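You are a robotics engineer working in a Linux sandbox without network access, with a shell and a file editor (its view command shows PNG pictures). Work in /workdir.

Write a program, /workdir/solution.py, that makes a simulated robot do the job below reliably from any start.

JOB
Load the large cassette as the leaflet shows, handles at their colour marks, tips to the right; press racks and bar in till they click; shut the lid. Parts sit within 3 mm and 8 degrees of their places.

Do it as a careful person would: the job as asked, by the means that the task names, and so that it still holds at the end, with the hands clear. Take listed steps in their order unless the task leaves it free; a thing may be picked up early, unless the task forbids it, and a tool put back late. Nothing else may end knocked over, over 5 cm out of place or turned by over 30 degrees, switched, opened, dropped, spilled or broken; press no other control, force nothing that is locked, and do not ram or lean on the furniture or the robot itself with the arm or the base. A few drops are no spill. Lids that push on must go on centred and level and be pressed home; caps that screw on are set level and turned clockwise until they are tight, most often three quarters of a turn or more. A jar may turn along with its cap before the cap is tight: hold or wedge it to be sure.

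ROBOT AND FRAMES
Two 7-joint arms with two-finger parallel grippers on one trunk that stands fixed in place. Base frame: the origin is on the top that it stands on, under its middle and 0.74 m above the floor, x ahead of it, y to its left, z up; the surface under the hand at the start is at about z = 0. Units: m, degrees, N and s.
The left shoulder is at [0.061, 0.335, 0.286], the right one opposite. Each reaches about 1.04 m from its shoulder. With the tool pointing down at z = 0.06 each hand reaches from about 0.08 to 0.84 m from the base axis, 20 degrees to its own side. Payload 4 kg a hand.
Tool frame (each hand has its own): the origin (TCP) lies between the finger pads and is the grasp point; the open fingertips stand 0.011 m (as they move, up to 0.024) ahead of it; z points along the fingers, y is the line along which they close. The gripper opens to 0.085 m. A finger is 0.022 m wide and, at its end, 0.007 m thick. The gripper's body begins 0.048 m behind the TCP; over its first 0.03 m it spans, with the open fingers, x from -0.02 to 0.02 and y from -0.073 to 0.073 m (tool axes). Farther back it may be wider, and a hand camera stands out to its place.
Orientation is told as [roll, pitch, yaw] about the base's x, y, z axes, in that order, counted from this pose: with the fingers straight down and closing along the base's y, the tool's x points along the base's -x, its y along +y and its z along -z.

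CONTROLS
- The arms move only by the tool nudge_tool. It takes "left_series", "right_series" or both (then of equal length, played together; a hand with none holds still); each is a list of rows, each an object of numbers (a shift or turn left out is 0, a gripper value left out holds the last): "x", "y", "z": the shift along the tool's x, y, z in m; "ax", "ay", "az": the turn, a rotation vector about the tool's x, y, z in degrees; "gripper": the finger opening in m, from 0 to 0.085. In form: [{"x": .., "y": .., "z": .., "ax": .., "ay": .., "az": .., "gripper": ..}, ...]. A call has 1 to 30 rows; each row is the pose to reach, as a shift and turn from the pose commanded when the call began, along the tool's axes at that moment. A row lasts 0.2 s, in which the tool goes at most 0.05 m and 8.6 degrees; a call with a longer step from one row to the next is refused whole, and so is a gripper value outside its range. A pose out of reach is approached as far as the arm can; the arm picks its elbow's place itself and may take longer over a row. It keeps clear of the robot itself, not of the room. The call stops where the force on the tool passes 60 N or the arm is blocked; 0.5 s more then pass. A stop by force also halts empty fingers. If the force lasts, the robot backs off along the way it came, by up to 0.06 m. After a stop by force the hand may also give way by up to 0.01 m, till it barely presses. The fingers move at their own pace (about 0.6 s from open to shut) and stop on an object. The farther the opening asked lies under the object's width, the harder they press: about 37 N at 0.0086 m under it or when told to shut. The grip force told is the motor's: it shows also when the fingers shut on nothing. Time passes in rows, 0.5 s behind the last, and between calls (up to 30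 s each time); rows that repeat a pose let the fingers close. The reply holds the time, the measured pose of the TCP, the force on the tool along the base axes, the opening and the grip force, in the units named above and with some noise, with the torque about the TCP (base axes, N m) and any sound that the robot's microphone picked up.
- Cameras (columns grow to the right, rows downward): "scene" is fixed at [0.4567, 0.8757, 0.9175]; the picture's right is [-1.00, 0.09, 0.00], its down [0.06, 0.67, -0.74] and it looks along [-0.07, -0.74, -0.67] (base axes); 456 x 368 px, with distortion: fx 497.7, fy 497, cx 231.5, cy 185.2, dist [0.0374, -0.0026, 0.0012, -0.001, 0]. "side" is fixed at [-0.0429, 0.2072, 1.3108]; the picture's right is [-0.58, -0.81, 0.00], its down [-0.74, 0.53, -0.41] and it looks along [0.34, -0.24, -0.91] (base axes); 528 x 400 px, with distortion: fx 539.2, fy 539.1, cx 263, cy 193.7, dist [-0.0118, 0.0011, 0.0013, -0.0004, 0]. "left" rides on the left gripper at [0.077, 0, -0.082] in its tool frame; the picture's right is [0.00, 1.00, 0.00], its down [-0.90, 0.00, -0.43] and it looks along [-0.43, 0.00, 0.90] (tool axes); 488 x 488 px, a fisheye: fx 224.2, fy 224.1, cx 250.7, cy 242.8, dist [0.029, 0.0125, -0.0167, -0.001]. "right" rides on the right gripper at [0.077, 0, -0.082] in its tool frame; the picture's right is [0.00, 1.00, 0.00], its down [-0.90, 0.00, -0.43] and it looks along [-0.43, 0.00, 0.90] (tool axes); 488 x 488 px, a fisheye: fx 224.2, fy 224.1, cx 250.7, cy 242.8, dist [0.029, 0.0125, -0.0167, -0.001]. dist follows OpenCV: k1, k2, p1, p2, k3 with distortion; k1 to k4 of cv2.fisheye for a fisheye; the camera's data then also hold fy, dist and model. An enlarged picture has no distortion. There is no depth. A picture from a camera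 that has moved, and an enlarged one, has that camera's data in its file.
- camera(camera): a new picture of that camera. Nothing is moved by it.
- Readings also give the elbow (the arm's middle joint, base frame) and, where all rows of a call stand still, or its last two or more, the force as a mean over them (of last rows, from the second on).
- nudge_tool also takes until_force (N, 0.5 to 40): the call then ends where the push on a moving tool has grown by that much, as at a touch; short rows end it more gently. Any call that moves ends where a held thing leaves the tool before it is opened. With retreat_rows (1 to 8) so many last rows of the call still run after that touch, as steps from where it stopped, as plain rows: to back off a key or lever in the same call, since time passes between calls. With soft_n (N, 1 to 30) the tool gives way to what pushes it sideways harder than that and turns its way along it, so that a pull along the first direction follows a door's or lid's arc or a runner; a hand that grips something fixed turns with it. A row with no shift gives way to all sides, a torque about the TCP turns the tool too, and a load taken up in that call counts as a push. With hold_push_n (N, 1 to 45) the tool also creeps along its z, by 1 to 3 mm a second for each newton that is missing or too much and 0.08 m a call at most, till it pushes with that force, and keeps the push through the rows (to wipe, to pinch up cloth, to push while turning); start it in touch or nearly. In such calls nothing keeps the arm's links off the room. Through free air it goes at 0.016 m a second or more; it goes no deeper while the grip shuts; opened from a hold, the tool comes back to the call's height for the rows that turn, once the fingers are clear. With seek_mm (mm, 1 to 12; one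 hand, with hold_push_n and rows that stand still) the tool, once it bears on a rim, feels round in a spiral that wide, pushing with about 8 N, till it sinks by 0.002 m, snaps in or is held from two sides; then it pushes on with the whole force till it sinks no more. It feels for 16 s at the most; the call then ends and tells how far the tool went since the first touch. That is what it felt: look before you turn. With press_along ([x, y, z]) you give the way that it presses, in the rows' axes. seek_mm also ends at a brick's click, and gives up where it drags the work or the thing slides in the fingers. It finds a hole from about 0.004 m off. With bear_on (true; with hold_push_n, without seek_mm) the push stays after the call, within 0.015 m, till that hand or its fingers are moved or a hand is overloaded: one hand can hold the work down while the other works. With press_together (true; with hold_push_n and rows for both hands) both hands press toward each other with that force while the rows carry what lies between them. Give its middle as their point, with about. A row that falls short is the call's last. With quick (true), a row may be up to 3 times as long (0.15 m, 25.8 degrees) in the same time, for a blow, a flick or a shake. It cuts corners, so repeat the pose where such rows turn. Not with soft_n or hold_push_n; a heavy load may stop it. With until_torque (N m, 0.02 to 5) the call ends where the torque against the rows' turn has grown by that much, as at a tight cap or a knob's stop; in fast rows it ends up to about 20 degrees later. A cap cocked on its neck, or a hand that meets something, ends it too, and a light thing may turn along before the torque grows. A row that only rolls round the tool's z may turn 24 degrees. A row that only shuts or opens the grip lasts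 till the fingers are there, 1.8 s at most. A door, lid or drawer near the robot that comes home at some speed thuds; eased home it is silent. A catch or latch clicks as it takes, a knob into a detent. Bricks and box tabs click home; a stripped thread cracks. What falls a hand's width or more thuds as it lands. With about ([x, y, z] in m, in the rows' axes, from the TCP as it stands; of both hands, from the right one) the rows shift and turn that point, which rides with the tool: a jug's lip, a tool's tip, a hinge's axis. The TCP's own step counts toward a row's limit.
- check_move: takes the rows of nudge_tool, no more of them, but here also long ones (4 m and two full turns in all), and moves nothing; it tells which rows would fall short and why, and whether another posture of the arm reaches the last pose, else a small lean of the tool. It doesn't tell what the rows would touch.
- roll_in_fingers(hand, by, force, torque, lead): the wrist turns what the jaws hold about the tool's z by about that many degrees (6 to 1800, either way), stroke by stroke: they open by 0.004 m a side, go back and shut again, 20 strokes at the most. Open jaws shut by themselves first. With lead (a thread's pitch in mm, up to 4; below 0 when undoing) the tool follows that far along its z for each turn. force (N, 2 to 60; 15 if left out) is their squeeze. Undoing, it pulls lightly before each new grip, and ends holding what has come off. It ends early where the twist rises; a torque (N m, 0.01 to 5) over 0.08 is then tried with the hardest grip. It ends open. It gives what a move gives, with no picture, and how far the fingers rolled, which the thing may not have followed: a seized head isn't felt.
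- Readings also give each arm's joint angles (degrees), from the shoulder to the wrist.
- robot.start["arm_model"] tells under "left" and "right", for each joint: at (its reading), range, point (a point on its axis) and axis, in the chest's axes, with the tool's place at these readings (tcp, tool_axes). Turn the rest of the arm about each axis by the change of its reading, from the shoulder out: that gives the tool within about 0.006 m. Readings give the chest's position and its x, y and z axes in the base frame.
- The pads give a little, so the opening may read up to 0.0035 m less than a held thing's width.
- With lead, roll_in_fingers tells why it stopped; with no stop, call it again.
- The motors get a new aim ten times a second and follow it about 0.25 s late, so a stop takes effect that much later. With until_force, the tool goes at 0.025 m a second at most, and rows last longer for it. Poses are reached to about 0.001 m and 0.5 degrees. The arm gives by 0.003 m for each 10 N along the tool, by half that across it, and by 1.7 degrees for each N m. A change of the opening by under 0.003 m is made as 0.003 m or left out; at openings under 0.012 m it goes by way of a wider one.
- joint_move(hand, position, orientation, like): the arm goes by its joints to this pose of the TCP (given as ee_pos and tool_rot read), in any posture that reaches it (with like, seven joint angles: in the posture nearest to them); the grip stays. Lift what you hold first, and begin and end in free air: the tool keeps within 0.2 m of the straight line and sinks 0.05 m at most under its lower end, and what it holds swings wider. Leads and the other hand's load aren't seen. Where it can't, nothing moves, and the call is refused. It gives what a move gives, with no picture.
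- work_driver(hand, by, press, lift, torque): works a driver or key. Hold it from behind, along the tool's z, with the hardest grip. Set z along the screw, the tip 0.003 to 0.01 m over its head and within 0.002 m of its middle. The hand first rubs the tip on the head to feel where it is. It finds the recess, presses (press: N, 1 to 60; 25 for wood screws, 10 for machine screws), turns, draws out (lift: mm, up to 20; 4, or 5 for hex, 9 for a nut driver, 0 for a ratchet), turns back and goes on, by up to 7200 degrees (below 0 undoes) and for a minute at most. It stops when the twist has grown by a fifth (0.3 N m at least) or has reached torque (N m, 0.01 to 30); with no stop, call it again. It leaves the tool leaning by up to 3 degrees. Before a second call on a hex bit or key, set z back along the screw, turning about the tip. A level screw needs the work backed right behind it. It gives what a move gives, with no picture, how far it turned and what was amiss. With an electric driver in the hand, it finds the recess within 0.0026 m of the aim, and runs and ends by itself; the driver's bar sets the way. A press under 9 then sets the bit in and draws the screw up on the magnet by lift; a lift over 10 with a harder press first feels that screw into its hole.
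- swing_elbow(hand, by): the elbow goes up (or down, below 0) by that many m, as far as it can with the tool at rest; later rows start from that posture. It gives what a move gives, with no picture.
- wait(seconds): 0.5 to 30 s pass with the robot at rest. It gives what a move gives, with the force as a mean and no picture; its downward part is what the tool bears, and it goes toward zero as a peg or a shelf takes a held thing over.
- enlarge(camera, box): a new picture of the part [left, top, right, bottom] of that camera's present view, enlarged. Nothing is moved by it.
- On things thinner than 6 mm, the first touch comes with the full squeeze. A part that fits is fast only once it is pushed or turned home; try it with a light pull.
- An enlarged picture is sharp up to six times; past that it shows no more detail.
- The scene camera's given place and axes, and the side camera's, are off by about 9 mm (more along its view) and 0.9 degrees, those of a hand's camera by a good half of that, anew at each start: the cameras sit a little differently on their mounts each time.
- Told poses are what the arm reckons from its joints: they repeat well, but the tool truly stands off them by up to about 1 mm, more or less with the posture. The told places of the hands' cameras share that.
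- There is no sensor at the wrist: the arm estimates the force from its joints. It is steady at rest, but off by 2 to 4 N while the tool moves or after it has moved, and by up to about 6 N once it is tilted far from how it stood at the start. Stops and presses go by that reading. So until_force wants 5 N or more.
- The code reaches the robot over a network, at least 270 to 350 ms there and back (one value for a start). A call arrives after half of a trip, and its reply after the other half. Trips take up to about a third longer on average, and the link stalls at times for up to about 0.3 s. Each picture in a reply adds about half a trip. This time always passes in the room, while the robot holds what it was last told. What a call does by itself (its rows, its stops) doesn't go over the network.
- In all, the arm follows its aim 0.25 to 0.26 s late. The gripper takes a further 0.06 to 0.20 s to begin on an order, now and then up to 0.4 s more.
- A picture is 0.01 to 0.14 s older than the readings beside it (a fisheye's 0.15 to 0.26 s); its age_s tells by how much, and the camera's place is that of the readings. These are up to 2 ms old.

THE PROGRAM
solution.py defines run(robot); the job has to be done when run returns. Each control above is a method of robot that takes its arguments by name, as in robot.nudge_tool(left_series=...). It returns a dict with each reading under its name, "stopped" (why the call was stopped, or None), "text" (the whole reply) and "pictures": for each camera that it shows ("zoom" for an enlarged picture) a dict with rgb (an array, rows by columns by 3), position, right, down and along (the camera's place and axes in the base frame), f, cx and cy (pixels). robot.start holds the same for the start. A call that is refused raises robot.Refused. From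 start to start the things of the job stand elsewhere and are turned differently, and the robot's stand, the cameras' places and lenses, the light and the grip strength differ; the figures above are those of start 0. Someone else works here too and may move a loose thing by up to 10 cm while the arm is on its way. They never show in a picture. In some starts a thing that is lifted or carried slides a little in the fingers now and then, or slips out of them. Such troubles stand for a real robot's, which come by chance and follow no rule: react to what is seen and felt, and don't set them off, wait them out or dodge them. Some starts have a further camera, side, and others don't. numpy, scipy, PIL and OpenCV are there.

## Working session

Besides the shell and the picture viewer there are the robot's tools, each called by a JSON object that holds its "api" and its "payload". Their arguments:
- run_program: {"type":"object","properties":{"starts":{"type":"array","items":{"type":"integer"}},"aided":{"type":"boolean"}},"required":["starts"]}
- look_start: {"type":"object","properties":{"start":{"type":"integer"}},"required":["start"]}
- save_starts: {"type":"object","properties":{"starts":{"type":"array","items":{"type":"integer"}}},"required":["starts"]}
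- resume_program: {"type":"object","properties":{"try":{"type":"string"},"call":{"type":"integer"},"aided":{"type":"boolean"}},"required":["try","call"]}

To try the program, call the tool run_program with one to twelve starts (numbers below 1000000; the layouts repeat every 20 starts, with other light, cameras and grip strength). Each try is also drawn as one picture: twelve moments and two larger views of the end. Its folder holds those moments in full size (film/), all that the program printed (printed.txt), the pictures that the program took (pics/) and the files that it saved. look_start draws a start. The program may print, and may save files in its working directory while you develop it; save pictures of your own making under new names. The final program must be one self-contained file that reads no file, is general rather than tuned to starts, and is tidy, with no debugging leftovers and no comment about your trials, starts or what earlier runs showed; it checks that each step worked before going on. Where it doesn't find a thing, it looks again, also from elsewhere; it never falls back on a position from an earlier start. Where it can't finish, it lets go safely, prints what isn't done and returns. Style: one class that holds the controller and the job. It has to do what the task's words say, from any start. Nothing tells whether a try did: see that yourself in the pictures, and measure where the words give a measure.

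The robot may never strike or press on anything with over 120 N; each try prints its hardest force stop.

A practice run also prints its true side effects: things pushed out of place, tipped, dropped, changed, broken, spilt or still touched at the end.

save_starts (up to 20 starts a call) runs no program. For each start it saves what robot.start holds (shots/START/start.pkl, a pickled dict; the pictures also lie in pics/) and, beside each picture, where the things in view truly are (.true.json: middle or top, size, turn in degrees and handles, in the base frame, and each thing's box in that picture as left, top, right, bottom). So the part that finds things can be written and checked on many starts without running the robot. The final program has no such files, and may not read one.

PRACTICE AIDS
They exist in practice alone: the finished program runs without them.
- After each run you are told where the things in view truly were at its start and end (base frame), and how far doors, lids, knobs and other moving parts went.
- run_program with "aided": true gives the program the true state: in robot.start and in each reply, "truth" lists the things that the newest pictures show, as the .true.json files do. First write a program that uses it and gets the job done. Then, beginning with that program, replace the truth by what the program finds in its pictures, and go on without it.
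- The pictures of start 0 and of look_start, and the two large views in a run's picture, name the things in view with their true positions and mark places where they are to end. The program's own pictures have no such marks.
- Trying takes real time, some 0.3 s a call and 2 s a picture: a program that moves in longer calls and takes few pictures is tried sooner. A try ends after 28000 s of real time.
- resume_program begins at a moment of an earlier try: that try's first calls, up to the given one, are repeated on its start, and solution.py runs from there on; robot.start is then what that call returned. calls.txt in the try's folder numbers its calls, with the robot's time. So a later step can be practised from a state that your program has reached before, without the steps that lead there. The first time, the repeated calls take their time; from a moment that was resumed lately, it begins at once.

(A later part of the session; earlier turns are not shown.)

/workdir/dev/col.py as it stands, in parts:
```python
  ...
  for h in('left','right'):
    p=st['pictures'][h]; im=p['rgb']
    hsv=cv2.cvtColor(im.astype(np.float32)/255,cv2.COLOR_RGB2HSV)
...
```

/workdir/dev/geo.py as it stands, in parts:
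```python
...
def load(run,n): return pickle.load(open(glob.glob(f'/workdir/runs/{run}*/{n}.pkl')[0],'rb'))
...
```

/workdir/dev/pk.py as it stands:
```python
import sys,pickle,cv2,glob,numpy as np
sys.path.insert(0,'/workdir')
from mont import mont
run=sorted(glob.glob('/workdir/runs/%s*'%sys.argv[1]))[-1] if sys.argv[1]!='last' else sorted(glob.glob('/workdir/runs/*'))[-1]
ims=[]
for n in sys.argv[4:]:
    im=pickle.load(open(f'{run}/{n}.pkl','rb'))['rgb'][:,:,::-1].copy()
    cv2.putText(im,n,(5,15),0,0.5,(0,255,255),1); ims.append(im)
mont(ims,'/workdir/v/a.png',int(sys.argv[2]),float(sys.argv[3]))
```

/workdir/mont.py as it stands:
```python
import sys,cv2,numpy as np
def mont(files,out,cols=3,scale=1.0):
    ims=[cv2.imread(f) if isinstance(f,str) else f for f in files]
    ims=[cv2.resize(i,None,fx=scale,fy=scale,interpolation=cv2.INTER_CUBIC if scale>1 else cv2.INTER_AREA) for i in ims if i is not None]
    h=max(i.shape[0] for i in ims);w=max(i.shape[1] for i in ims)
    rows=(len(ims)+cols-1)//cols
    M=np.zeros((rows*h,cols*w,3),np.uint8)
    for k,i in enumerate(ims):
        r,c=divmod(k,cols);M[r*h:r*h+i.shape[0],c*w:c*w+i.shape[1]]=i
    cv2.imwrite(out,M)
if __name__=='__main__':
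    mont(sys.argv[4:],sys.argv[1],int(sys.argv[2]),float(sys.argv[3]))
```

```bash
cd /workdir; df -h . | tail -1; du -sh runs/*; ls runs/005_start0 runs/005_start0/pics; head -12 runs/005_start0/calls.txt | cut -c1-200; cat runs/005_start0/pics/$(ls runs/005_start0/pics | grep json | head -1) | head -c 900; echo; tail -30 runs/005_start0/printed.txt | cut -c1-330; python --version; which ruff flake8 pyflakes black
```

```text
/dev/vda        252G  1.6G   80G   2% /
14M	runs/002_start0
33M	runs/003_start0
30M	runs/004_start0
16M	runs/005_start0
15M	runs/006_start0
runs/005_start0:
calls.txt
film
film.png
held.pkl
in1.pkl
over.pkl
pics
printed.txt
solution.py
t0.pkl
t1.pkl
t2.pkl
t3.pkl
t4.pkl

runs/005_start0/pics:
000_left.json
000_left.png
000_right.json
000_right.png
000_scene.json
000_scene.png
000_side.json
000_side.png
016_zoom.json
016_zoom.png
017_zoom.json
017_zoom.png
023_zoom.json
023_zoom.png
037_zoom.json
037_zoom.png
041_zoom.json
041_zoom.png
043_zoom.json
043_zoom.png
051_zoom.json
051_zoom.png
053_zoom.json
053_zoom.png
055_zoom.json
055_zoom.png
058_zoom.json
058_zoom.png
064_zoom.json
064_zoom.png
065_zoom.json
065_zoom.png
069_zoom.json
069_zoom.png
070_zoom.json
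070_zoom.png
072_zoom.json
072_zoom.png
1 1.6 s nudge_tool
2 7.7 s nudge_tool
3 8.9 s nudge_tool
4 17.5 s joint_move
5 20.4 s nudge_tool
6 23.2 s nudge_tool
7 24.7 s nudge_tool
8 26.8 s nudge_tool
9 28.2 s nudge_tool
10 30.3 s nudge_tool
11 31.7 s nudge_tool
12 32.1 s enlarge
{"position": [0.4585, 0.0918, 0.3606], "right": [0.0006, 1.0, 0.0001], "down": [0.9023, -0.0006, 0.4311], "along": [0.4311, -0.0002, -0.9023], "f": 224.2, "cx": 250.7, "cy": 242.8, "fy": 224.1, "dist": [0.029, 0.0125, -0.0167, -0.001], "model": "fisheye", "age_s": 0.219}
right at [ 0.3605 -0.174   0.0377] err [-0.7 -0.5 -1.3] [ 0.31 -0.18 -0.14] F [0.3, 3.4, -5.7] g 0.012 37.0 q [42.0, 33.2, 20.3, 127.5, -29.6, 23.4, -83.9] 
right at [ 0.3604 -0.1738  0.0389] err [-0.8 -0.3 -0.1] [-0.19 -0.11 -0.14] F [-0.2, 0.9, -2.7] g 0.0248 0.1 q [43.0, 33.2, 21.2, 127.2, -29.0, 24.0, -84.8] 
right at [ 0.3604 -0.1741  0.0901] err [-0.8 -0.6  0.1] [-0.19 -0.21 -0.14] F [0.5, 0.1, -1.9] g 0.0248 0.1 q [48.8, 26.1, 28.5, 125.1, -22.3, 33.4, -90.6] 
   TRUTH large steel cassette [0.323, -0.176, 0.018] 4.0 0 [0.0, 0.035] 
   TRUTH notched rack [0.36, -0.174, 0.015] -176.0 0 [0.006, 0.024] 
   TRUTH notched rack [0.408, -0.374, 0.006] -90.0 90 [0.0, 0.012] 
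   TRUTH large cassette lid [0.314, -0.049, 0.125] None None None 112.0
right at [ 0.3996 -0.3303  0.0897] err [-0.4 -0.3 -0.3] [ 0.11 -0.09 -0.04] F [-1.1, 0.4, -1.5] g 0.0248 0.0 q [20.2, 26.1, 27.4, 124.8, -22.0, 33.7, -63.1] 
right at [ 0.4097 -0.3604  0.0897] err [-0.3 -0.4 -0.3] [-0.2 -0.2  0.2] F [-0.7, 0.6, -0.1] g 0.0248 0.1 q [-2.9, 25.6, 2.9, 122.2, -2.1, 32.1, 7.4] 
right at [ 0.4078 -0.3601  0.0451] err [-0.5 -0.5 -0.6] [-0.1 -0.3  0. ] F [0.5, 1.7, -0.8] g 0.018 0.0 q [-19.5, 33.9, -19.6, 124.1, 25.9, 25.6, 69.4] 
right at [ 0.4077 -0.36    0.0462] err [-1.1 -0.9 -0.1] [-0.2 -0.1 -0.2] F [0.8, 1.2, -0.8] g 0.018 0.1 q [-19.7, 34.0, -20.0, 123.5, 25.4, 26.7, 69.7] 
right at [ 0.4088 -0.3593  0.0449] err [-0.6 -0.6 -0.9] [0.2 0.1 0.2] F [1.1, 0.4, -1.7] g 0.018 0.0 q [-20.4, 34.3, -20.6, 123.4, 25.3, 26.5, 70.6] 
right at [ 0.4089 -0.3602  0.0301] err [ 0.6 -0.6  4.4] [ 0.  -0.2  0.1] F [-1.2, 1.5, 13.0] g 0.018 0.9 q [-18.6, 36.2, -18.1, 124.2, 27.1, 23.2, 68.9] 
right at [ 0.4092 -0.36    0.0294] err [ 0.9 -0.4  3.7] [-0.2 -0.3  0.2] F [-0.9, 1.4, 10.5] g 0.0144 21.6 q [-18.2, 36.2, -17.8, 124.3, 27.3, 23.0, 68.6] 
right at [ 0.4083 -0.36    0.0354] err [ 0.  -0.4 -0.3] [0.  0.  0.1] F [-1.2, 1.4, -1.7] g 0.0144 22.3 q [-19.3, 35.5, -19.1, 123.9, 26.5, 24.6, 69.5] 
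   TRUTH notched rack [0.36, -0.174, 0.015] -176.0 0 [0.006, 0.024] 
   TRUTH notched rack [0.408, -0.374, 0.012] -46.0 90 [0.005, 0.018] 
right at [ 0.4077 -0.3708  0.0417] err [-0.6 -1.  -0.5] [ 0.1  -0.09 -0.23] F [-0.8, -0.6, -1.1] g 0.0144 21.4 q [-51.1, 45.4, -40.7, 118.9, 16.6, 31.3, 93.4] 
right at [ 0.4076 -0.382   0.0446] err [-0.7 -0.4 -0.2] [ 0.3  -0.31 -0.16] F [-1.7, 1.2, -1.9] g 0.0144 21.6 q [-67.9, 61.4, -50.6, 109.3, 11.3, 45.2, 109.1] 
right at [ 0.4056 -0.3801  0.0483] err [-2.7 10.6  4.3] [-10.    -0.34   0.69] F [0.6, 0.9, -2.2] g 0.0144 21.3 q [-69.8, 64.9, -52.0, 107.0, 10.2, 49.1, 111.8] stopped in row 3 (right hand): the arm was blocked; the commanded pose is now the measured one the right forearm leant on something, up to 26 N stops so far: 1 stopped i
right at [ 0.4029 -0.3795  0.0509] err [-5.4 17.5  9. ] [-18.4   -0.18   1.09] F [0.3, 1.2, -2.7] g 0.0144 21.6 q [-70.8, 66.6, -52.6, 105.8, 9.6, 51.5, 113.0] stopped in row 2 (right hand): the arm was blocked; the commanded pose is now the measured one the right forearm leant on something, up to 32 N stops so far: 2 stopped in
   TRUTH notched rack [0.36, -0.174, 0.015] -176.0 0 [0.006, 0.024] 
   TRUTH notched rack [0.403, -0.371, 0.025] -89.0 42 [0.014, 0.035] 
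right at [ 0.4029 -0.3791  0.0415] err [0.  0.4 0.1] [0.1 0.  0.1] F [0.9, 1.3, -2.1] g 0.0144 21.8 q [-70.5, 67.7, -51.9, 105.6, 10.2, 50.7, 113.3]  stops so far: 2
right at [ 0.4028 -0.3792  0.0416] err [-0.1  0.3  0.2] [0.1 0.  0.1] F [0.8, 1.5, -1.8] g 0.0184 0.0 q [-70.5, 67.7, -51.9, 105.7, 10.2, 50.7, 113.3]  stops so far: 2
   TRUTH notched rack [0.36, -0.174, 0.015] -176.0 0 [0.006, 0.024] 
   TRUTH notched rack [0.403, -0.368, 0.006] -89.0 90 [0.0, 0.012] 
right at [ 0.4028 -0.3792  0.0816] err [-0.1  0.3  0.2] [ 0.   -0.07  0.03] F [0.5, 1.8, -2.3] g 0.0184 0.0 q [-71.8, 63.3, -54.9, 105.9, 7.7, 54.2, 111.9]  stops so far: 2
   TRUTH notched rack [0.36, -0.174, 0.015] -176.0 0 [0.006, 0.024] 
   TRUTH notched rack [0.403, -0.368, 0.006] -89.0 90 [0.0, 0.012] 
Python 3.13.15which: no ruff in (/usr/local/sbin:/usr/local/bin:/usr/sbin:/usr/bin:/sbin:/bin)
which: no flake8 in (/usr/local/sbin:/usr/local/bin:/usr/sbin:/usr/bin:/sbin:/bin)
which: no pyflakes in (/usr/local/sbin:/usr/local/bin:/usr/sbin:/usr/bin:/sbin:/bin)
which: no black in (/usr/local/sbin:/usr/local/bin:/usr/sbin:/usr/bin:/sbin:/bin)
```

```bash
cd /workdir; python dev/pk.py 004 3 1 holderB2 holderF2 leaf2; cp v/a.png v/b.png; python dev/pk.py 003 3 1 holderB holderF q0; python mont.py v/a.png 1 1 v/a.png v/b.png
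```

```text
(no output)
```

View /workdir/v/a.png

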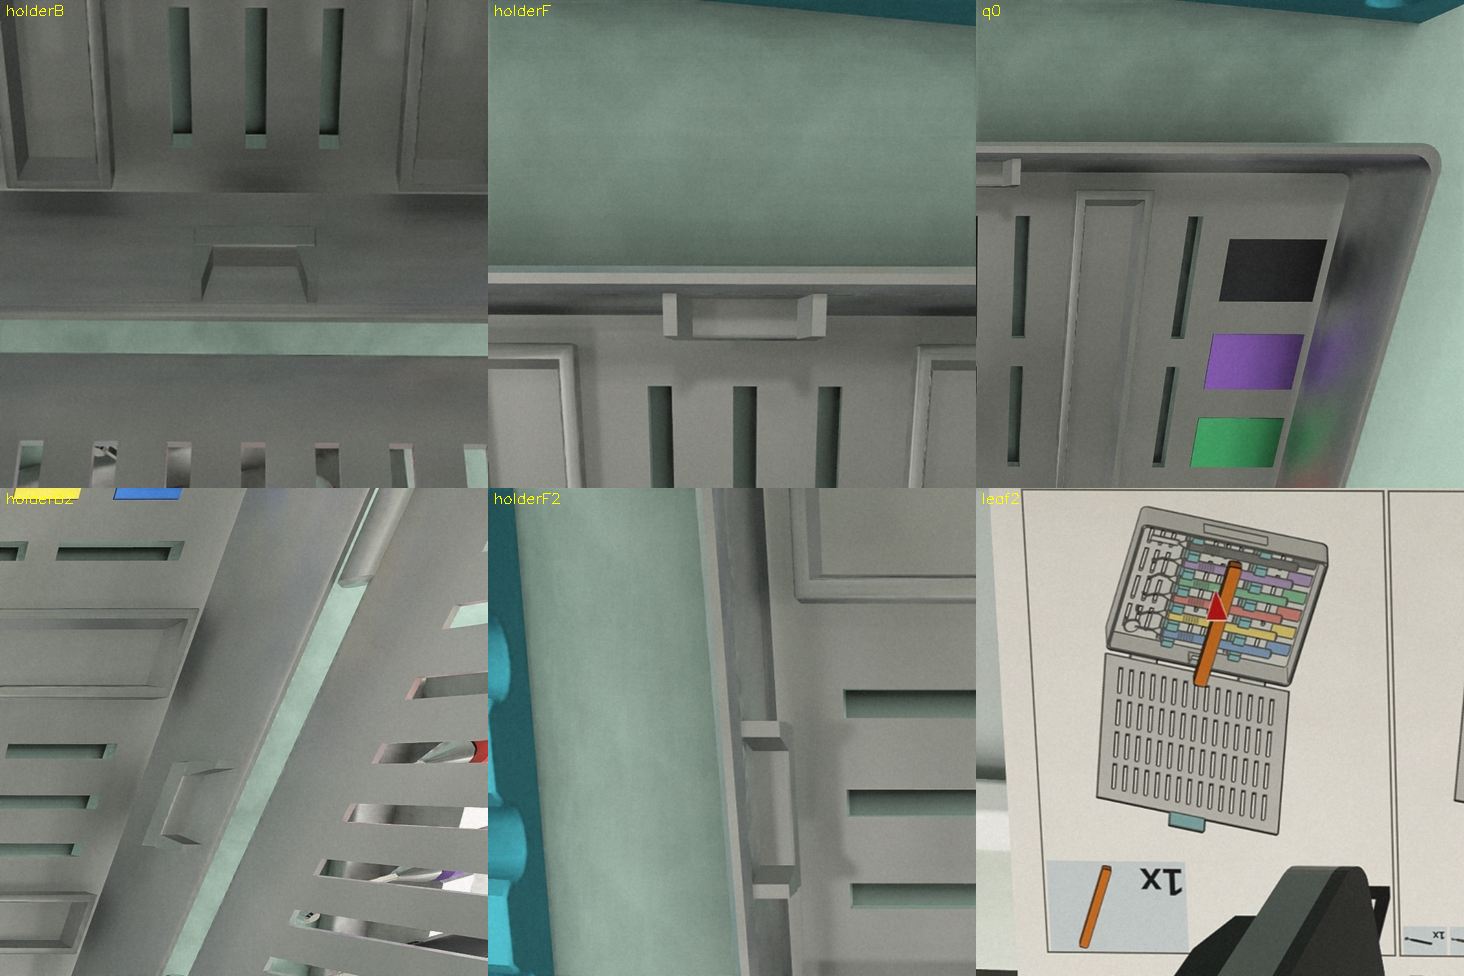

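```bash
mkdir -p /workdir/src && cd /workdir && cat > src/a_head.py <<'E'
"""Load the large instrument cassette as its leaflet shows, and shut the lid.

The right arm does the work, guided by its hand camera; the left arm stands aside.
Lengths are in metres, angles in degrees, and a pose is a 4 x 4 matrix.

The cassette's frame has its origin on the table, x to the right and y towards the hinge.
A part's frame has its origin in its middle and x along it (towards an instrument's tip).
"""
import itertools
from types import SimpleNamespace

import cv2
import numpy as np
from scipy import ndimage
from scipy.spatial.transform import Rotation

X, Y, Z = np.eye(3)
DOWN = np.diag([-1.0, 1.0, -1.0, 1.0])

# The robot.
SHOULDER = np.array([0.06, -0.335, 0.286])
UPPER_ARM, FOREARM, HAND = 0.4208, 0.3143, 0.3095
JOINT_SIGNS = np.array([1, 1, -1, 1, -1, 1, -1])
SWIVELS = np.radians(np.arange(-40, 41, 10))
LEFT_PARK = (0.25, 0.58, 0.40)
WIDE_OPEN = 0.085

# The room.
CEILING = 0.36
CELL = 0.02
ROOM_CORNER = np.array([-0.2, -1.1, 0.0])
ROOM_CELLS = (55, 85, 28)
SURVEY_SPOTS = ((0.33, 0.17), (0.33, -0.04), (0.36, -0.25), (0.33, -0.46), (0.26, -0.67))

# Hue and least saturation of each colour, once the table is balanced to TABLE_RGB.
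TABLE_RGB = np.array([0.838, 1.0, 0.919])
HUES = {"red": (3, 0.33), "orange": (30, 0.42), "yellow": (52, 0.40), "green": (141, 0.36),
        "teal": (186, 0.39), "blue": (215, 0.37), "purple": (264, 0.23)}
HANDLE_COLOURS = ("black", "purple", "green", "red", "yellow", "blue")

# The cassette.
FLOOR = 0.006
ROWS = (np.arange(6) - 2.5) * 0.025
MARK_X = -0.083
SLOTS_X = (-0.060, -0.014, 0.0, 0.014, 0.060, 0.072, 0.084)
SLOTS_Y = (-0.060, -0.020, 0.020, 0.060)
RACK_X, RACK_Z = 0.037, 0.0148
HANDLE_X, HANDLE_Z = -0.015, 0.019
BAR_Z = 0.030
HINGE = (0.0, 0.092, 0.037)
LID_OPEN = 112.0


def frame(shift=(0, 0, 0), turn=(0, 0, 0)):
    """Poses from shifts and rotation vectors."""
    shift, turn = np.broadcast_arrays(np.asarray(shift, float), np.asarray(turn, float))
    pose = np.zeros(shift.shape[:-1] + (4, 4))
    turns = Rotation.from_rotvec(np.radians(turn).reshape(-1, 3))
    pose[..., :3, :3] = turns.as_matrix().reshape(shift.shape + (3,))
    pose[..., :3, 3] = shift
    pose[..., 3, 3] = 1
    return pose


def inverse(pose):
    return np.linalg.inv(pose)


def offset(origin, pose):
    """Shift and rotation vector that lead from origin to pose, along the origin's axes."""
    step = inverse(origin) @ pose
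    return np.r_[step[:3, 3], Rotation.from_matrix(step[:3, :3]).as_rotvec(degrees=True)]


def moved(pose, points):
    """Points (n x 3) carried by a pose, or by each of several."""
    return np.asarray(points) @ np.swapaxes(pose[..., :3, :3], -1, -2) + pose[..., None, :3, 3]


def length(vectors):
    return np.linalg.norm(vectors, axis=-1)


def unit(vectors):
    return vectors / np.maximum(length(vectors), 1e-9)[..., None]


def wrap(angle):
    return (angle + 180) % 360 - 180


def bearing(vectors):
    return np.degrees(np.arctan2(vectors[..., 1], vectors[..., 0]))


def grid(*axes):
    """All combinations of the given values, one to a row."""
    return np.stack(np.meshgrid(*axes, indexing="ij"), -1).reshape(-1, len(axes)).astype(float)


def box(pose, middle, half, rounding=0.0):
    """A solid: a box about a point in the given frame, with a layer all round it."""
    return SimpleNamespace(pose=pose @ frame(middle), half=np.array(half), rounding=rounding)


def corners(solid, extra=0.0):
    half = solid.half + solid.rounding + extra
    return moved(solid.pose, grid((-1, 1), (-1, 1), (-1, 1)) * half)


def prism(outline, half_depth, axis):
    """A flat outline drawn out along an axis: its faces, and points along its edges."""
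    count = len(outline)
    vertices = np.vstack([np.insert(outline, axis, side * half_depth, axis=1) for side in (-1, 1)])
    sides = [[i, (i + 1) % count, count + (i + 1) % count, count + i] for i in range(count)]
    rims = []
    for side in sides:
        for first, second in zip(vertices[side[:3]], vertices[side[1:]]):
            steps = int(np.ceil(length(second - first) / 0.002))
            rims.append(first + np.outer((np.arange(steps) + 0.5) / steps, second - first))
    return SimpleNamespace(vertices=vertices, rims=np.vstack(rims), half=vertices.max(0),
                           faces=sides + [list(range(count)), list(range(count, 2 * count))])


def settle(misfit, slack, noise, start):
    """Robust least squares: values within about their slack of 0 that make misfit small."""
    slack = np.asarray(slack, float)
    values = start / slack
    for _ in range(4):
        errors = misfit(values * slack)
        slopes = np.stack([(misfit((values + 0.01 * nudge) * slack) - errors) / 0.01
                           for nudge in np.eye(len(slack))], 1)
        weighted = slopes.T * (0.1 / (noise ** 2 + errors ** 2))
        values = values - np.linalg.solve(weighted @ slopes + np.eye(len(slack)),
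                                          weighted @ errors + values)
    return values * slack


def sample(image, pixels):
    """An image's values at pixels (column, row), interpolated."""
    return ndimage.map_coordinates(image, np.moveaxis(pixels[..., ::-1], -1, 0), order=1,
                                   mode="nearest")


def lookup(mask, pixels):
    """A mask's values at pixels (column, row); beyond the picture, those at its border."""
    column, row = np.moveaxis(np.rint(pixels).astype(int).clip(0, len(mask) - 1), -1, 0)
    return mask[row, column]


def grown(mask, radius):
    """A mask widened by so many pixels."""
    return cv2.distanceTransform((~mask).astype(np.uint8), cv2.DIST_L2, 3) <= radius


ROUND = np.radians(np.arange(16) * 22.5)
NOTCH = [(-7.2, 8.8), (-5.3, 6.1), (-5.3, 4.4), (-4.6, 1.75), (-2.65, -0.2), (0, -0.9),
         (2.65, -0.2), (4.6, 1.75), (5.3, 4.4), (5.3, 6.1), (7.2, 8.8)]
RACK = prism(np.array([(78, 8.8), (78, -8.8), (-78, -8.8), (-78, 8.8)]
                      + [(1000 * row + x, z) for row in ROWS for x, z in NOTCH]) / 1000, 0.006, 1)
BAR = prism(np.array([(-86, -7), (86, -7), (86, 7), (-86, 7)]) / 1000, 0.005, 2)
HANDLE = prism(0.005 * np.c_[np.cos(ROUND), np.sin(ROUND)], 0.060, 0)
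TAB = prism(np.array([(-20, -9.5), (20, -9.5), (20, 9.5), (-20, 9.5)]) / 1000, 0.002, 2)
E
cat > src/b_arm.py <<'E'


class CassetteLoader:
    """Controls the robot and does the job. A step that goes wrong raises RuntimeError."""

    def __init__(self, robot):
        self.robot = robot
        self.reading = robot.start
        self.opening = WIDE_OPEN
        self.lens = robot.start["pictures"]["right"]
        self.mount = inverse(self.tool) @ self.told_eye(self.lens)
        self.mount_error = np.eye(4)
        self.balance = None
        self.room = None
        self.survey_views = []
        self.cassette = None
        self.marks = HANDLE_COLOURS
        self.lid_angle = LID_OPEN
        self.rest = None
        self.held = None
        self.grasp = None
        self.racks = [self.new_part(name, "teal", RACK) for name in ("first rack", "second rack")]
        self.instruments = [self.new_part(f"{colour} instrument", colour, HANDLE)
                            for colour in HANDLE_COLOURS]
        self.bar = self.new_part("holding bar", "orange", BAR)
        self.parts = self.racks + self.instruments + [self.bar]

    @staticmethod
    def new_part(name, colour, shape):
        return SimpleNamespace(name=name, colour=colour, shape=shape, pose=None, place=None,
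                               views=[], clicked=False, done=False)

    # ------------------------------------------------------------------ moving

    def pose_of(self, hand):
        turn = Rotation.from_euler("xyz", self.reading[f"{hand}_tool_rot"], degrees=True)
        return frame(self.reading[f"{hand}_ee_pos"], turn.as_rotvec(degrees=True)) @ DOWN

    @property
    def tool(self):
        return self.pose_of("right")

    @property
    def force(self):
        return np.array(self.reading["right_ft_force"])

    def nudge(self, steps, hand="right", **options):
        """Play steps (shift and turn along the tool's axes); True if nothing stopped them."""
        rows = [dict(zip(("x", "y", "z", "ax", "ay", "az"), map(float, step))) for step in steps]
        self.reading = self.robot.nudge_tool(**{f"{hand}_series": rows}, **options)
        return not self.reading["stopped"]

    def set_fingers(self, opening):
        self.opening = opening
        self.reading = self.robot.nudge_tool(right_series=[{"gripper": float(opening)}])

    def follow(self, poses, hand="right"):
        """Run through closely spaced poses in free air."""
        for batch in np.array_split(poses, -(-len(poses) // 20)):
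            start = self.pose_of(hand)
            if not self.nudge([offset(start, pose) for pose in batch], hand):
                raise RuntimeError(self.reading["stopped"])
            miss = offset(batch[-1], self.pose_of(hand))
            if length(miss[:3]) > 0.006 or length(miss[3:]) > 2.5:
                raise RuntimeError("the arm fell short")

    def glide(self, *goals, step=0.02):
        """Go straight from one pose to the next."""
        stops = (self.tool,) + goals
        self.follow(np.concatenate([self.line(a, b, step) for a, b in zip(stops, stops[1:])]))

    def feel(self, goal, force):
        """Go slowly towards a pose; True if the hand met something on the way."""
        steps = [offset(self.tool, pose) for pose in self.line(self.tool, goal, 0.003)]
        return not self.nudge(steps[:30], until_force=force)

    @staticmethod
    def line(start, goal, step):
        """Evenly spaced poses from start (left out) to goal."""
        change = offset(start, goal)
        count = int(max(length(change[:3]) / step, length(change[3:]) / 7)) + 1
        steps = np.outer(np.arange(1, count + 1) / count, change)
        return start @ frame(steps[:, :3], steps[:, 3:])

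    def repose(self, goal):
        """Go by the joints to a pose high above the table, into an easy posture."""
        joints, _, cost = self.postures(goal[None])
        turn = Rotation.from_matrix((goal @ DOWN)[:3, :3]).as_euler("xyz", degrees=True)
        self.reading = self.robot.joint_move(hand="right", position=goal[:3, 3].tolist(),
                                             orientation=turn.tolist(), like=joints[0].tolist())

    def park_left_arm(self):
        start = self.pose_of("left")
        raised = frame((LEFT_PARK[2] - start[2, 3]) * Z) @ start
        self.follow(np.concatenate([self.line(start, raised, 0.04),
                                    self.line(raised, frame(LEFT_PARK) @ DOWN, 0.04)]), "left")

    # ------------------------------------------------------------------ the arm and its room

    @staticmethod
    def fingertip(opening):
        """How far the fingertips stand ahead of the grasp point."""
        return np.sqrt(0.0575 ** 2 - (opening / 2 - 0.0055) ** 2) - 0.0335

    def hand_balls(self, opening):
        """Balls (x, y, z, radius) that fill the hand, in the tool frame."""
        pad, tip = opening / 2, self.fingertip(opening)
        crank = (0.056 + 0.15 * pad, -0.066 - 0.45 * pad)
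        links = [((pad + 0.0035, tip - 0.003), (pad + 0.0035, tip - 0.035), 0.0035, 0.0078, 9, 4),
                 ((pad + 0.009, tip - 0.012), (pad + 0.010, tip - 0.038), 0.005, 0.003, 5, 2),
                 ((pad + 0.008, tip - 0.044), (pad + 0.0255, tip - 0.051), 0.008, 0.007, 3, 2),
                 ((pad + 0.0255, tip - 0.051), crank, 0.008, 0.006, 5, 2),
                 ((pad + 0.008, tip - 0.047), (0.013, -0.07), 0.009, 0.011, 4, 2),
                 (crank, (0.03, -0.085), 0.012, 0.006, 3, 2)]
        balls = [(x, side * y, z, radius)
                 for start, end, radius, reach, along, across in links
                 for y, z in np.linspace(start, end, along)
                 for x in np.linspace(-reach, reach, across) for side in (-1, 1)]
        balls += [(0, 0, z, 0.039) for z in (-0.087, -0.11, -0.135)]
        balls += [(0, 0, z, 0.048) for z in (-0.17, -0.2, -0.23, -0.26, -0.29, -0.32)]
        balls += [(0.077, 0, -0.095, 0.027), (0.05, 0, -0.12, 0.027)]
        balls += [(0.06, y, -0.17, 0.03) for y in (-0.025, 0, 0.025)]
        return np.array(balls)

    @staticmethod
    def part_balls(part, grasp):
        """Balls that fill a part that is held, in the tool frame."""
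        half = part.shape.half
        radius = half[1:].mean()
        front = half[0] + (0.043 if part.shape is HANDLE else 0)
        spine = np.outer(np.linspace(radius - half[0], front - radius, 22), X)
        return np.c_[moved(inverse(grasp), spine), np.full(len(spine), radius)]

    def lid_pose(self, angle):
        """The lid's frame: its origin on the hinge, and the tab along -y."""
        return self.cassette @ frame(HINGE, -np.multiply.outer(angle, X))

    def lid_solid(self):
        return box(self.lid_pose(self.lid_angle), (0, -0.092, 0), (0.102, 0.09, 0.002))

    def cassette_solids(self):
        solids = [box(self.cassette, (0, 0, 0.003), (0.102, 0.09, 0.003))]
        for side in (-1, 1):
            solids += [box(self.cassette, (side * 0.1003, 0, 0.0175), (0.0018, 0.09, 0.0175)),
                       box(self.cassette, (0, side * 0.0883, 0.0175), (0.102, 0.0018, 0.0175)),
                       box(self.cassette, (0, side * 0.083, 0.028), (0.011, 0.004, 0.006)),
                       box(self.cassette, (side * RACK_X, 0, 0.0085), (0.0095, 0.0815, 0.0025))]
        return solids

    def part_solids(self, part):
        if part.shape is HANDLE:
            return [box(part.pose, (0, 0, 0), (0.056, 0, 0), 0.005),
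                    box(part.pose, (0.081, 0, 0), (0.021, 0.007, 0.003))]
        return [box(part.pose, (0, 0, 0), part.shape.half)]

    def loose_solids(self, without=None):
        """The parts, the instrument rest and the cassette's tray, as far as they are known."""
        solids = [solid for part in self.parts for solid in (
            self.part_solids(part) if part.pose is not None and part is not without else ())]
        if self.rest is not None:
            solids.append(box(self.rest, (0, 0, 0.002), (0.065, 0.098, 0.002)))
            solids += [box(self.rest, (x, 0, 0.01), (0.004, 0.098, 0.01)) for x in (-0.048, 0.048)]
        return solids + (self.cassette_solids() if self.cassette is not None else [])

    def solids(self, without=None, lid=True):
        """All that is known to be in the hand's way."""
        base = np.eye(4)
        solids = [box(base, (0.3, 0, -0.5), (2, 2, 0.5)),
                  box(base, (-0.02, 0, 0.4), (0, 0, 0.4), 0.06)]
        for y in (-SHOULDER[1], SHOULDER[1]):
            solids += [box(base, (SHOULDER[0], y, 0.1), (0, 0, 0.1), 0.05),
                       box(base, (SHOULDER[0], y, 0.3), (0, 0, 0.05), 0.072)]
        if lid and self.cassette is not None:
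            solids += [self.lid_solid(),
                       box(self.lid_pose(self.lid_angle), (0, -0.19, 0), (0.02, 0.01, 0.003))]
        return solids + self.loose_solids(without)

    @staticmethod
    def distance(points, solids):
        """How far each point is from the nearest solid; below 0 inside one."""
        nearest = np.full(points.shape[:-1], np.inf)
        for solid in solids:
            over = np.abs((points - solid.pose[:3, 3]) @ solid.pose[:3, :3]) - solid.half
            gap = length(over.clip(0)) + over.max(-1).clip(None, 0) - solid.rounding
            nearest = np.minimum(nearest, gap)
        return nearest

    def room_distance(self, points):
        """How far each point is from space that has not been seen to be empty."""
        if self.room is None:
            return points[..., 2] - CEILING
        cells = np.moveaxis((points - ROOM_CORNER) / CELL, -1, 0)
        return ndimage.map_coordinates(self.room, cells, order=1, mode="nearest")

    @staticmethod
    def twist(poses):
        """The hand's turn about the vertical, counted from the middle of the last joint's range."""
        wrist = poses[..., :3, 3] - HAND * poses[..., :3, 2]
        return wrap(CassetteLoader.coordinates(poses)[..., 5] - bearing(wrist - SHOULDER) - 180)

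    @staticmethod
    def coordinates(poses):
        """Tool poses as position, lean from the vertical (two values) and yaw."""
        lean = np.degrees(np.arccos(-poses[..., 2, 2].clip(-1, 1)))[..., None]
        lean = lean * unit(np.cross(-Z, poses[..., :3, 2]))
        yaw = bearing((frame(turn=-lean) @ poses @ DOWN)[..., :3, 0])
        return np.concatenate([poses[..., :3, 3], lean[..., :2], yaw[..., None]], -1)

    @staticmethod
    def poses_at(coordinates):
        lean = frame(coordinates[..., :3], coordinates[..., 3:] * (1, 1, 0))
        return lean @ frame(turn=coordinates[..., 3:] * Z) @ DOWN

    def postures(self, poses):
        """For each tool pose, the easiest posture: its joint angles, its elbow and its cost."""
        wrist = (poses[:, :3, 3] - HAND * poses[:, :3, 2] - SHOULDER)[:, None]
        span, out = length(wrist), unit(wrist)
        side = unit(np.cross(Z, out))
        raised = np.cross(out, side) * np.cos(SWIVELS)[:, None] + side * np.sin(SWIVELS)[:, None]
        spread = ((UPPER_ARM ** 2 + span ** 2 - FOREARM ** 2) / (2 * UPPER_ARM * span)).clip(-1, 1)
        upper = out * spread[..., None] + raised * np.sqrt(1 - spread ** 2)[..., None]
        fore, hinge = unit(wrist - UPPER_ARM * upper), np.cross(raised, out)

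        def euler(turn, near):
            angles = np.stack([bearing(turn[..., :3, 2]),
                               np.degrees(np.arccos(turn[..., 2, 2].clip(-1, 1))),
                               bearing(turn[..., 2, :2] * (-1, 1))], -1)
            other = abs(wrap(angles[..., :1] - near)) > 90
            return wrap(np.where(other, angles * (1, -1, 1) + (180, 0, 180), angles))

        upper_axes, fore_axes = (np.stack([np.cross(hinge, link), hinge, link], -1)
                                 for link in (upper, fore))
        hand_axes = fore_axes.swapaxes(-1, -2) @ (poses[:, None, :3, :3] * (-1, -1, 1))
        bend = np.degrees(np.arccos((upper * fore).sum(-1).clip(-1, 1)))
        joints = JOINT_SIGNS * np.concatenate([euler(upper_axes, bearing(wrist)[..., None]),
                                               bend[..., None], euler(hand_axes, 0)], -1)
        twist = self.twist(poses)[:, None]
        roll = twist + wrap(joints[..., 6] - twist)
        excess = [(0.275 - span) / 0.009, (span - 0.69) / 0.011, (abs(roll) - 135) / 12,
                  (abs(joints[..., 5]) - 95) / 6, (12 - joints[..., 1]) / 25]
        cost = sum(np.maximum(over, 0) ** 2 for over in excess) + 3 * SWIVELS ** 2
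        best = np.arange(len(poses)), cost.argmin(1)
        return joints[best], SHOULDER + UPPER_ARM * upper[best], cost[best]

    def strain(self, poses, balls, solids, margin):
        """Costs of tool poses (n x 3): for the posture, for known solids and for unseen space."""
        _, elbow, posture = self.postures(poses)
        wrist = poses[:, :3, 3] - HAND * poses[:, :3, 2]
        forearm = np.stack([wrist + share * (elbow - wrist) for share in (0.2, 0.45, 0.7, 1)], 1)
        points = np.concatenate([moved(poses, balls[:, :3]), forearm], 1)
        radii = np.r_[balls[:, 3], np.full(4, 0.06)]
        gaps = self.distance(points, solids) - radii
        known = 10 * np.maximum(1 - gaps / (margin + 0.25 * radii), 0).max(1) ** 2
        unseen = np.maximum(0.5 * margin + 1.2 * radii - self.room_distance(points), 0).max(1)
        return np.c_[posture, known, 150 * unseen]

    def travel(self, goal):
        """Take the hand, and what it holds, to a pose by a short, low and clear way."""
        balls = self.hand_balls(self.reading["right_grip_width"])
        if self.held:
            balls = np.r_[balls, self.part_balls(self.held, self.grasp)]
        solids = self.solids(without=self.held)
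        ends = np.array([self.tool, goal])
        start, end = self.coordinates(ends)
        twists = self.twist(ends)
        roll = self.reading["right_joint angles"][6]
        swing = twists[1] - roll - wrap(twists[0] - roll)
        end[5] = start[5] + swing + wrap(end[5] - start[5] - swing)
        allowed = self.strain(ends, balls, solids, 0.012).max(0) + 0.5
        pace = 0.03 if self.held else 0.04
        legs = {}

        def leg(a, b):
            key = tuple(np.r_[a, b].round(4))
            if key not in legs:
                count = int(max(length(b[:3] - a[:3]) / pace, abs(b[3:] - a[3:]).sum() / 7.5)) + 1
                poses = self.poses_at(np.linspace(a, b, 2 * count + 1)[1:])
                excess = self.strain(poses, balls, solids, 0.012).max(0) - allowed
                legs[key] = poses[1::2], excess.clip(0).sum()
            return legs[key]

        ring = np.radians(np.arange(0, 360, 45))
        asides = [np.zeros(6)] + [reach * np.r_[np.cos(angle), np.sin(angle), 0, 0, 0, 0]
                                  for reach in (0.07, 0.16) for angle in ring]
        routes = []
        for height, out, back in itertools.product(
                (0, 0.1, 0.14, 0.19, 0.25, 0.3, CEILING + 0.05), asides, asides):
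            route = np.array([start, start + out, end + back, end])
            route[1:3, 2] = route[1:3, 2].clip(height)
            effort = length(np.diff(route[:, :3], axis=0)).sum()
            routes.append((effort + 0.03 * (out.any() + back.any()) + bool(self.held) * height,
                           route))
        best_cost, best_route = np.inf, None
        for cost, route in sorted(routes, key=lambda entry: entry[0]):
            for first in (0, 2, 1):
                if cost < best_cost:
                    cost += 0.3 * leg(route[first], route[first + 1])[1]
            if cost < best_cost:
                best_cost, best_route = cost, route
        if best_cost > 6:
            raise RuntimeError("no clear way for the hand")
        self.follow(np.concatenate([leg(a, b)[0] for a, b in zip(best_route, best_route[1:])
                                    if abs(a - b).max() > 1e-6] or [[goal]]))
E
cat > src/c_see.py <<'E'

    # ------------------------------------------------------------------ pictures

    @staticmethod
    def told_eye(picture):
        eye = frame(picture["position"])
        axes = np.array([picture[axis] for axis in ("right", "down", "along")]).T
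        eye[:3, :3] = Rotation.from_matrix(axes).as_matrix()
        return eye

    def fisheye_radius(self, angle):
        """Distance from a fisheye picture's centre, in focal lengths, of a ray (in radians)."""
        angle = np.minimum(angle, 1.3)
        return angle * np.polyval(np.r_[self.lens["dist"][::-1], 1], angle ** 2)

    def to_pixels(self, view, rays):
        aside = length(rays[..., :2])
        if view.fisheye:
            scale = self.fisheye_radius(np.arctan2(aside, rays[..., 2])) / np.maximum(aside, 1e-9)
        else:
            scale = 1 / np.maximum(rays[..., 2], 0.2 * aside + 1e-9)
        return view.centre + view.focal * rays[..., :2] * scale[..., None]

    def eye(self, view):
        return view.told @ self.mount_error

    def project(self, view, points):
        return self.to_pixels(view, moved(inverse(self.eye(view)), points))

    def unproject(self, view, pixels, height):
        """Where the rays through pixels meet a level plane."""
        rays = (pixels - view.centre) / view.focal
        if view.fisheye:
            angles = np.linspace(0, 1.25, 200)
            rays = unit(rays) * np.tan(np.interp(length(rays), self.fisheye_radius(angles),
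                                                 angles))[:, None]
        eye = self.eye(view)
        rays = np.c_[rays, np.ones(len(rays))] @ eye[:3, :3].T
        return eye[:3, 3] + rays * ((height - eye[2, 3]) / np.minimum(rays[:, 2], -0.05))[:, None]

    def pixel_size(self, view, point):
        """The length that one pixel spans at a point."""
        ray = moved(inverse(self.eye(view)), [point])[0]
        return max(length(ray) if view.fisheye else ray[2], 0.02) / view.focal

    def look(self, points=None):
        """A picture from the hand camera: its whole view, or enlarged to hold the points."""
        if points is None:
            picture = self.robot.camera(camera="right")["pictures"]["right"]
        else:
            lens = SimpleNamespace(told=self.tool @ self.mount, fisheye=True, focal=self.lens["f"],
                                   centre=np.array([self.lens["cx"], self.lens["cy"]]))
            pixels = self.project(lens, points)
            pixels = lens.centre + (pixels - lens.centre).clip(-200, (200, 130))
            half = np.clip(np.ptp(pixels, axis=0).max() / 2 + 14, 45, 165)
            middle = ((pixels.min(0) + pixels.max(0)) / 2).clip(half + 20, 467 - half)
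            frame_box = np.r_[middle - half, middle + half].round().astype(int).tolist()
            picture = self.robot.enlarge(camera="right", box=frame_box)["pictures"]["zoom"]
        return self.develop(picture)

    def develop(self, picture):
        """A picture at twice its size, with its colours named and what blocks it marked."""
        rgb = picture["rgb"].astype(np.float32) / 255
        if self.balance is None:
            hue, saturation, value = cv2.split(cv2.cvtColor(rgb, cv2.COLOR_RGB2HSV))
            table = (abs(hue - 140) < 60) & (abs(saturation - 0.2) < 0.14) & (value > 0.35)
            self.balance = (TABLE_RGB / np.median(rgb[table], axis=0)).astype(np.float32)
        rgb = cv2.resize(cv2.GaussianBlur(rgb, (0, 0), 0.5) * self.balance, (976, 976),
                         interpolation=cv2.INTER_CUBIC).clip(0)
        zoom = 976 / len(picture["rgb"])
        view = SimpleNamespace(rgb=rgb, told=self.told_eye(picture), focal=zoom * picture["f"],
                               centre=zoom * (np.array([picture["cx"], picture["cy"]]) + 0.5) - 0.5,
                               fisheye=picture.get("model") == "fisheye")
        blind = np.ones(rgb.shape[:2], np.uint8)
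        blind[3:-3, 3:-3] = 0
        if view.fisheye:
            blind[length(np.indices(blind.shape).T - view.centre[::-1]).T > 1.05 * view.focal] = 1
        balls = self.hand_balls(self.reading["right_grip_width"])
        rays = moved(inverse(self.mount @ self.mount_error), balls[:, :3])
        ring = np.c_[np.cos(ROUND), np.sin(ROUND)]
        for ray, radius in zip(rays, 1.1 * balls[:, 3] + 0.0012):
            if ray[2] > 0.5 * radius:
                across = unit(np.cross(ray, X))
                rim = ray + radius * ring @ np.array([across, unit(np.cross(ray, across))])
                cv2.fillConvexPoly(blind, self.to_pixels(view, rim).astype(np.int32), 1)
        view.blind = blind > 0
        hue, saturation, value = cv2.split(cv2.cvtColor(rgb, cv2.COLOR_RGB2HSV))
        value = value / np.percentile(value[~view.blind][::7], 75)
        view.masks = {name: (abs(wrap(hue - middle)) < 14) & (saturation > least) & (value > 0.15)
                      for name, (middle, least) in HUES.items()}
        view.masks["black"] = (value < 0.4) & (saturation < 0.3)
        view.table = (abs(hue - 150) < 14) & (abs(saturation - 0.17) < 0.06) & (value > 0.45)
        return view

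    def cover(self, view, solids, extra=0.0):
        """The pixels that solids take up."""
        mask = np.zeros(view.blind.shape, np.uint8)
        for solid in solids:
            ends = corners(solid, extra)
            edges = np.linspace(ends[:, None], ends, 5).reshape(-1, 3)
            cv2.fillConvexPoly(mask, cv2.convexHull(self.project(view, edges).astype(np.int32)), 1)
        return mask > 0

    def blocked(self, view):
        """The pixels where the hand or the lid hides the table."""
        if self.cassette is None:
            return view.blind
        return view.blind | self.cover(view, [self.lid_solid()])

    def go_see(self, points, distance, away_from=()):
        """Bring the camera to where it sees all the points well from about that distance."""
        middle = points.mean(0)
        shifts = np.linspace(-0.6, 0.6, 7) * distance
        spots = grid(shifts, shifts, np.array([1, 1.2, 1.5, 1.9]) * distance, [0], [0],
                     np.arange(0, 360, 30))
        spots[:, :3] += middle
        poses = self.poses_at(spots)
        poses[:, :3, 3] -= poses[:, :3, :3] @ self.mount[:3, 3]
        eyes = spots[:, None, :3]
        rays = unit((points - eyes) @ poses[:, :3, :3])
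        hidden = ((rays @ self.mount[:3, 2] < 0.66) | (-rays[..., 0] > 0.53 * rays[..., 2]))
        if self.cassette is not None:
            lid = self.lid_solid()
            near, far = moved(inverse(lid.pose), eyes), moved(inverse(lid.pose), points)
            crossing = far + (near - far) * (far[:, 2] / (far[:, 2] - near[..., 2]))[..., None]
            hidden |= (near[..., 2] * far[:, 2] < 0) & (abs(crossing) < lid.half + 0.008).all(-1)
        costs = (20 * hidden.mean(1) + 3 * length(spots[:, :3] - middle) / distance
                 + 4 * length(spots[:, :2] - middle[:2]) / distance
                 + 2 * length(poses[:, :3, 3] - self.tool[:3, 3]) + self.postures(poses)[2]
                 + abs(self.twist(poses) - self.twist(self.tool)) / 200)
        for view in away_from:
            costs += 10 * (length(spots[:, :3] - view.told[:3, 3]) < 0.3 * distance)
        costs += 50 * (self.room_distance(poses[:, :3, 3]) < 0.03)
        best = costs.argsort()[:400]
        costs = costs[best] + self.strain(poses[best], self.hand_balls(WIDE_OPEN),
                                          self.solids(), 0.015)[:, 1:].sum(1)
        self.travel(poses[best[costs.argmin()]])

    # ------------------------------------------------------------------ finding the parts

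    def silhouette(self, view, shape, pose):
        mask = np.zeros(view.blind.shape, np.uint8)
        pixels = np.rint(16 * self.project(view, moved(pose, shape.vertices))).astype(np.int32)
        for face in shape.faces:
            cv2.fillPoly(mask, [pixels[face]], 1, shift=4)
        return mask

    def overlap(self, view, mask, blocked, shape, pose):
        """How well a shape covers the coloured pixels about it (0 to 1), and how much is in view."""
        outline = self.silhouette(view, shape, pose)
        left, top, width, height = cv2.boundingRect(outline)
        reach = int(min(0.006 / self.pixel_size(view, pose[:3, 3]), 60)) + 1
        window = np.s_[max(top - reach, 0):top + height + reach,
                       max(left - reach, 0):left + width + reach]
        inside, clear = outline[window] > 0, ~blocked[window]
        coloured = mask[window] & grown(inside, reach) & clear
        spine = moved(pose, np.outer(np.linspace(-1, 1, 21), shape.half * X))
        return ((inside & coloured).sum() / max(((inside & clear) | coloured).sum(), 1),
                1 - lookup(blocked, self.project(view, spine)).mean())

    def fit(self, part, guess, views, slack, slide=0.0):
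        """Fit a part's outline to its colour in the views, from a guess.

        The guess may be off along the part by the length slide, and else by about slack (three
        shifts and three turns). Returns the pose, its overlap and the share in view of the last.
        """
        shape = part.shape
        layers = []
        for view in views:
            blocked = view.blind if part is self.held or shape is TAB else self.blocked(view)
            blocked = blocked | self.cover(view, self.lookalikes(part), 0.001)
            layers.append((view, view.masks[part.colour] & ~blocked, blocked))
        slid = guess @ frame(np.outer(np.arange(-slide, slide + 1e-4, 0.004), X))
        guess = max(slid, key=lambda pose: self.overlap(*layers[-1], shape, pose)[0])
        fields = []
        for view, mask, blocked in layers:
            outside, inside = (cv2.distanceTransform(side.astype(np.uint8), cv2.DIST_L2, 5)
                               for side in (~mask, mask | blocked))
            field = np.where(mask, 0.5 - inside, outside - 0.5).clip(-300, 300)
            fields.append(cv2.GaussianBlur(field, (0, 0), 1) * self.pixel_size(view, guess[:3, 3]))
        step, pose = np.zeros(6), guess
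        for noise in (0.004, 0.0015, 0.0006, 0.0003):
            rims = []
            for view, _, blocked in layers:
                pixels = self.project(view, moved(pose, shape.rims))
                core = cv2.erode(self.silhouette(view, shape, pose), np.ones((3, 3))) > 0
                rims.append(shape.rims[~lookup(core | grown(blocked, 4), pixels)])

            def misfit(change):
                trial = guess @ frame(change[:3], change[3:])
                return np.concatenate([sample(field, self.project(view, moved(trial, rim)))
                                       for view, field, rim in zip(views, fields, rims)])

            step = settle(misfit, slack, noise, step)
            pose = guess @ frame(step[:3], step[3:])
        return (pose,) + self.overlap(*layers[-1], shape, pose)

    def lookalikes(self, part):
        """Other things of a part's colour: its mark in the cassette, or the other rack."""
        if part.shape is HANDLE and self.cassette is not None:
            row = ROWS[self.marks.index(part.colour)]
            return [box(self.cassette, (MARK_X, row, FLOOR), (0.013, 0.008, 0.0005))]
        return [solid for other in self.racks if part.shape is RACK and other is not part
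                and other.pose is not None for solid in self.part_solids(other)]

    def blobs(self, view, mask, height, least, most):
        """Patches of a mask whose area lies between least and most, as points on a level plane."""
        count, labels, stats, middles = cv2.connectedComponentsWithStats(mask.astype(np.uint8))
        for label, middle in enumerate(self.unproject(view, middles[1:], height), 1):
            area = stats[label, cv2.CC_STAT_AREA] * self.pixel_size(view, middle) ** 2
            if least < area < most and length(middle[:2] - view.told[:2, 3]) < view.told[2, 3]:
                yield self.unproject(view, np.argwhere(labels == label)[:, ::-1], height)

    def sightings(self, part, view):
        """Poses and overlaps of the things in a view that look like a part."""
        mask = view.masks[part.colour] & ~self.blocked(view)
        mask &= ~self.cover(view, self.lookalikes(part), 0.002)
        for points in self.blobs(view, mask, 0.012, 3e-4, 5e-3):
            spread, axes = np.linalg.eigh(np.cov(points[:, :2].T))
            width, extent = np.sqrt(12 * spread.clip(0))
            if extent > max(3 * width, 0.045) and extent < 0.24:
                guess = frame(points.mean(0), bearing(axes[:, 1]) * Z)
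                slide = 0.004 * round(abs(part.shape.half[0] - extent / 2) / 0.004 + 1)
                yield max((self.fit(part, guess @ frame(turn=roll * X), [view],
                                    self.slack(part, 0.012, 5), slide)
                           for roll in ((0, 90, -90, 180) if part.shape is RACK else (0,))),
                          key=lambda sighting: sighting[1])

    @staticmethod
    def slack(part, shift, turn):
        """How far a part that lies loose may be from a guess."""
        return (shift, shift, shift, 0.01 if part.shape is HANDLE else turn / 4, turn, turn)

    def spot(self, part, views):
        """Take the best sighting of a part in any of the views as its pose; False if none."""
        found = [(overlap * min(1, 0.3 + share), pose) for view in views
                 for pose, overlap, share in self.sightings(part, view)
                 if -0.02 < pose[2, 3] < 0.07]
        score, pose = max(found, key=lambda entry: entry[0], default=(0, None))
        if score > 0.5:
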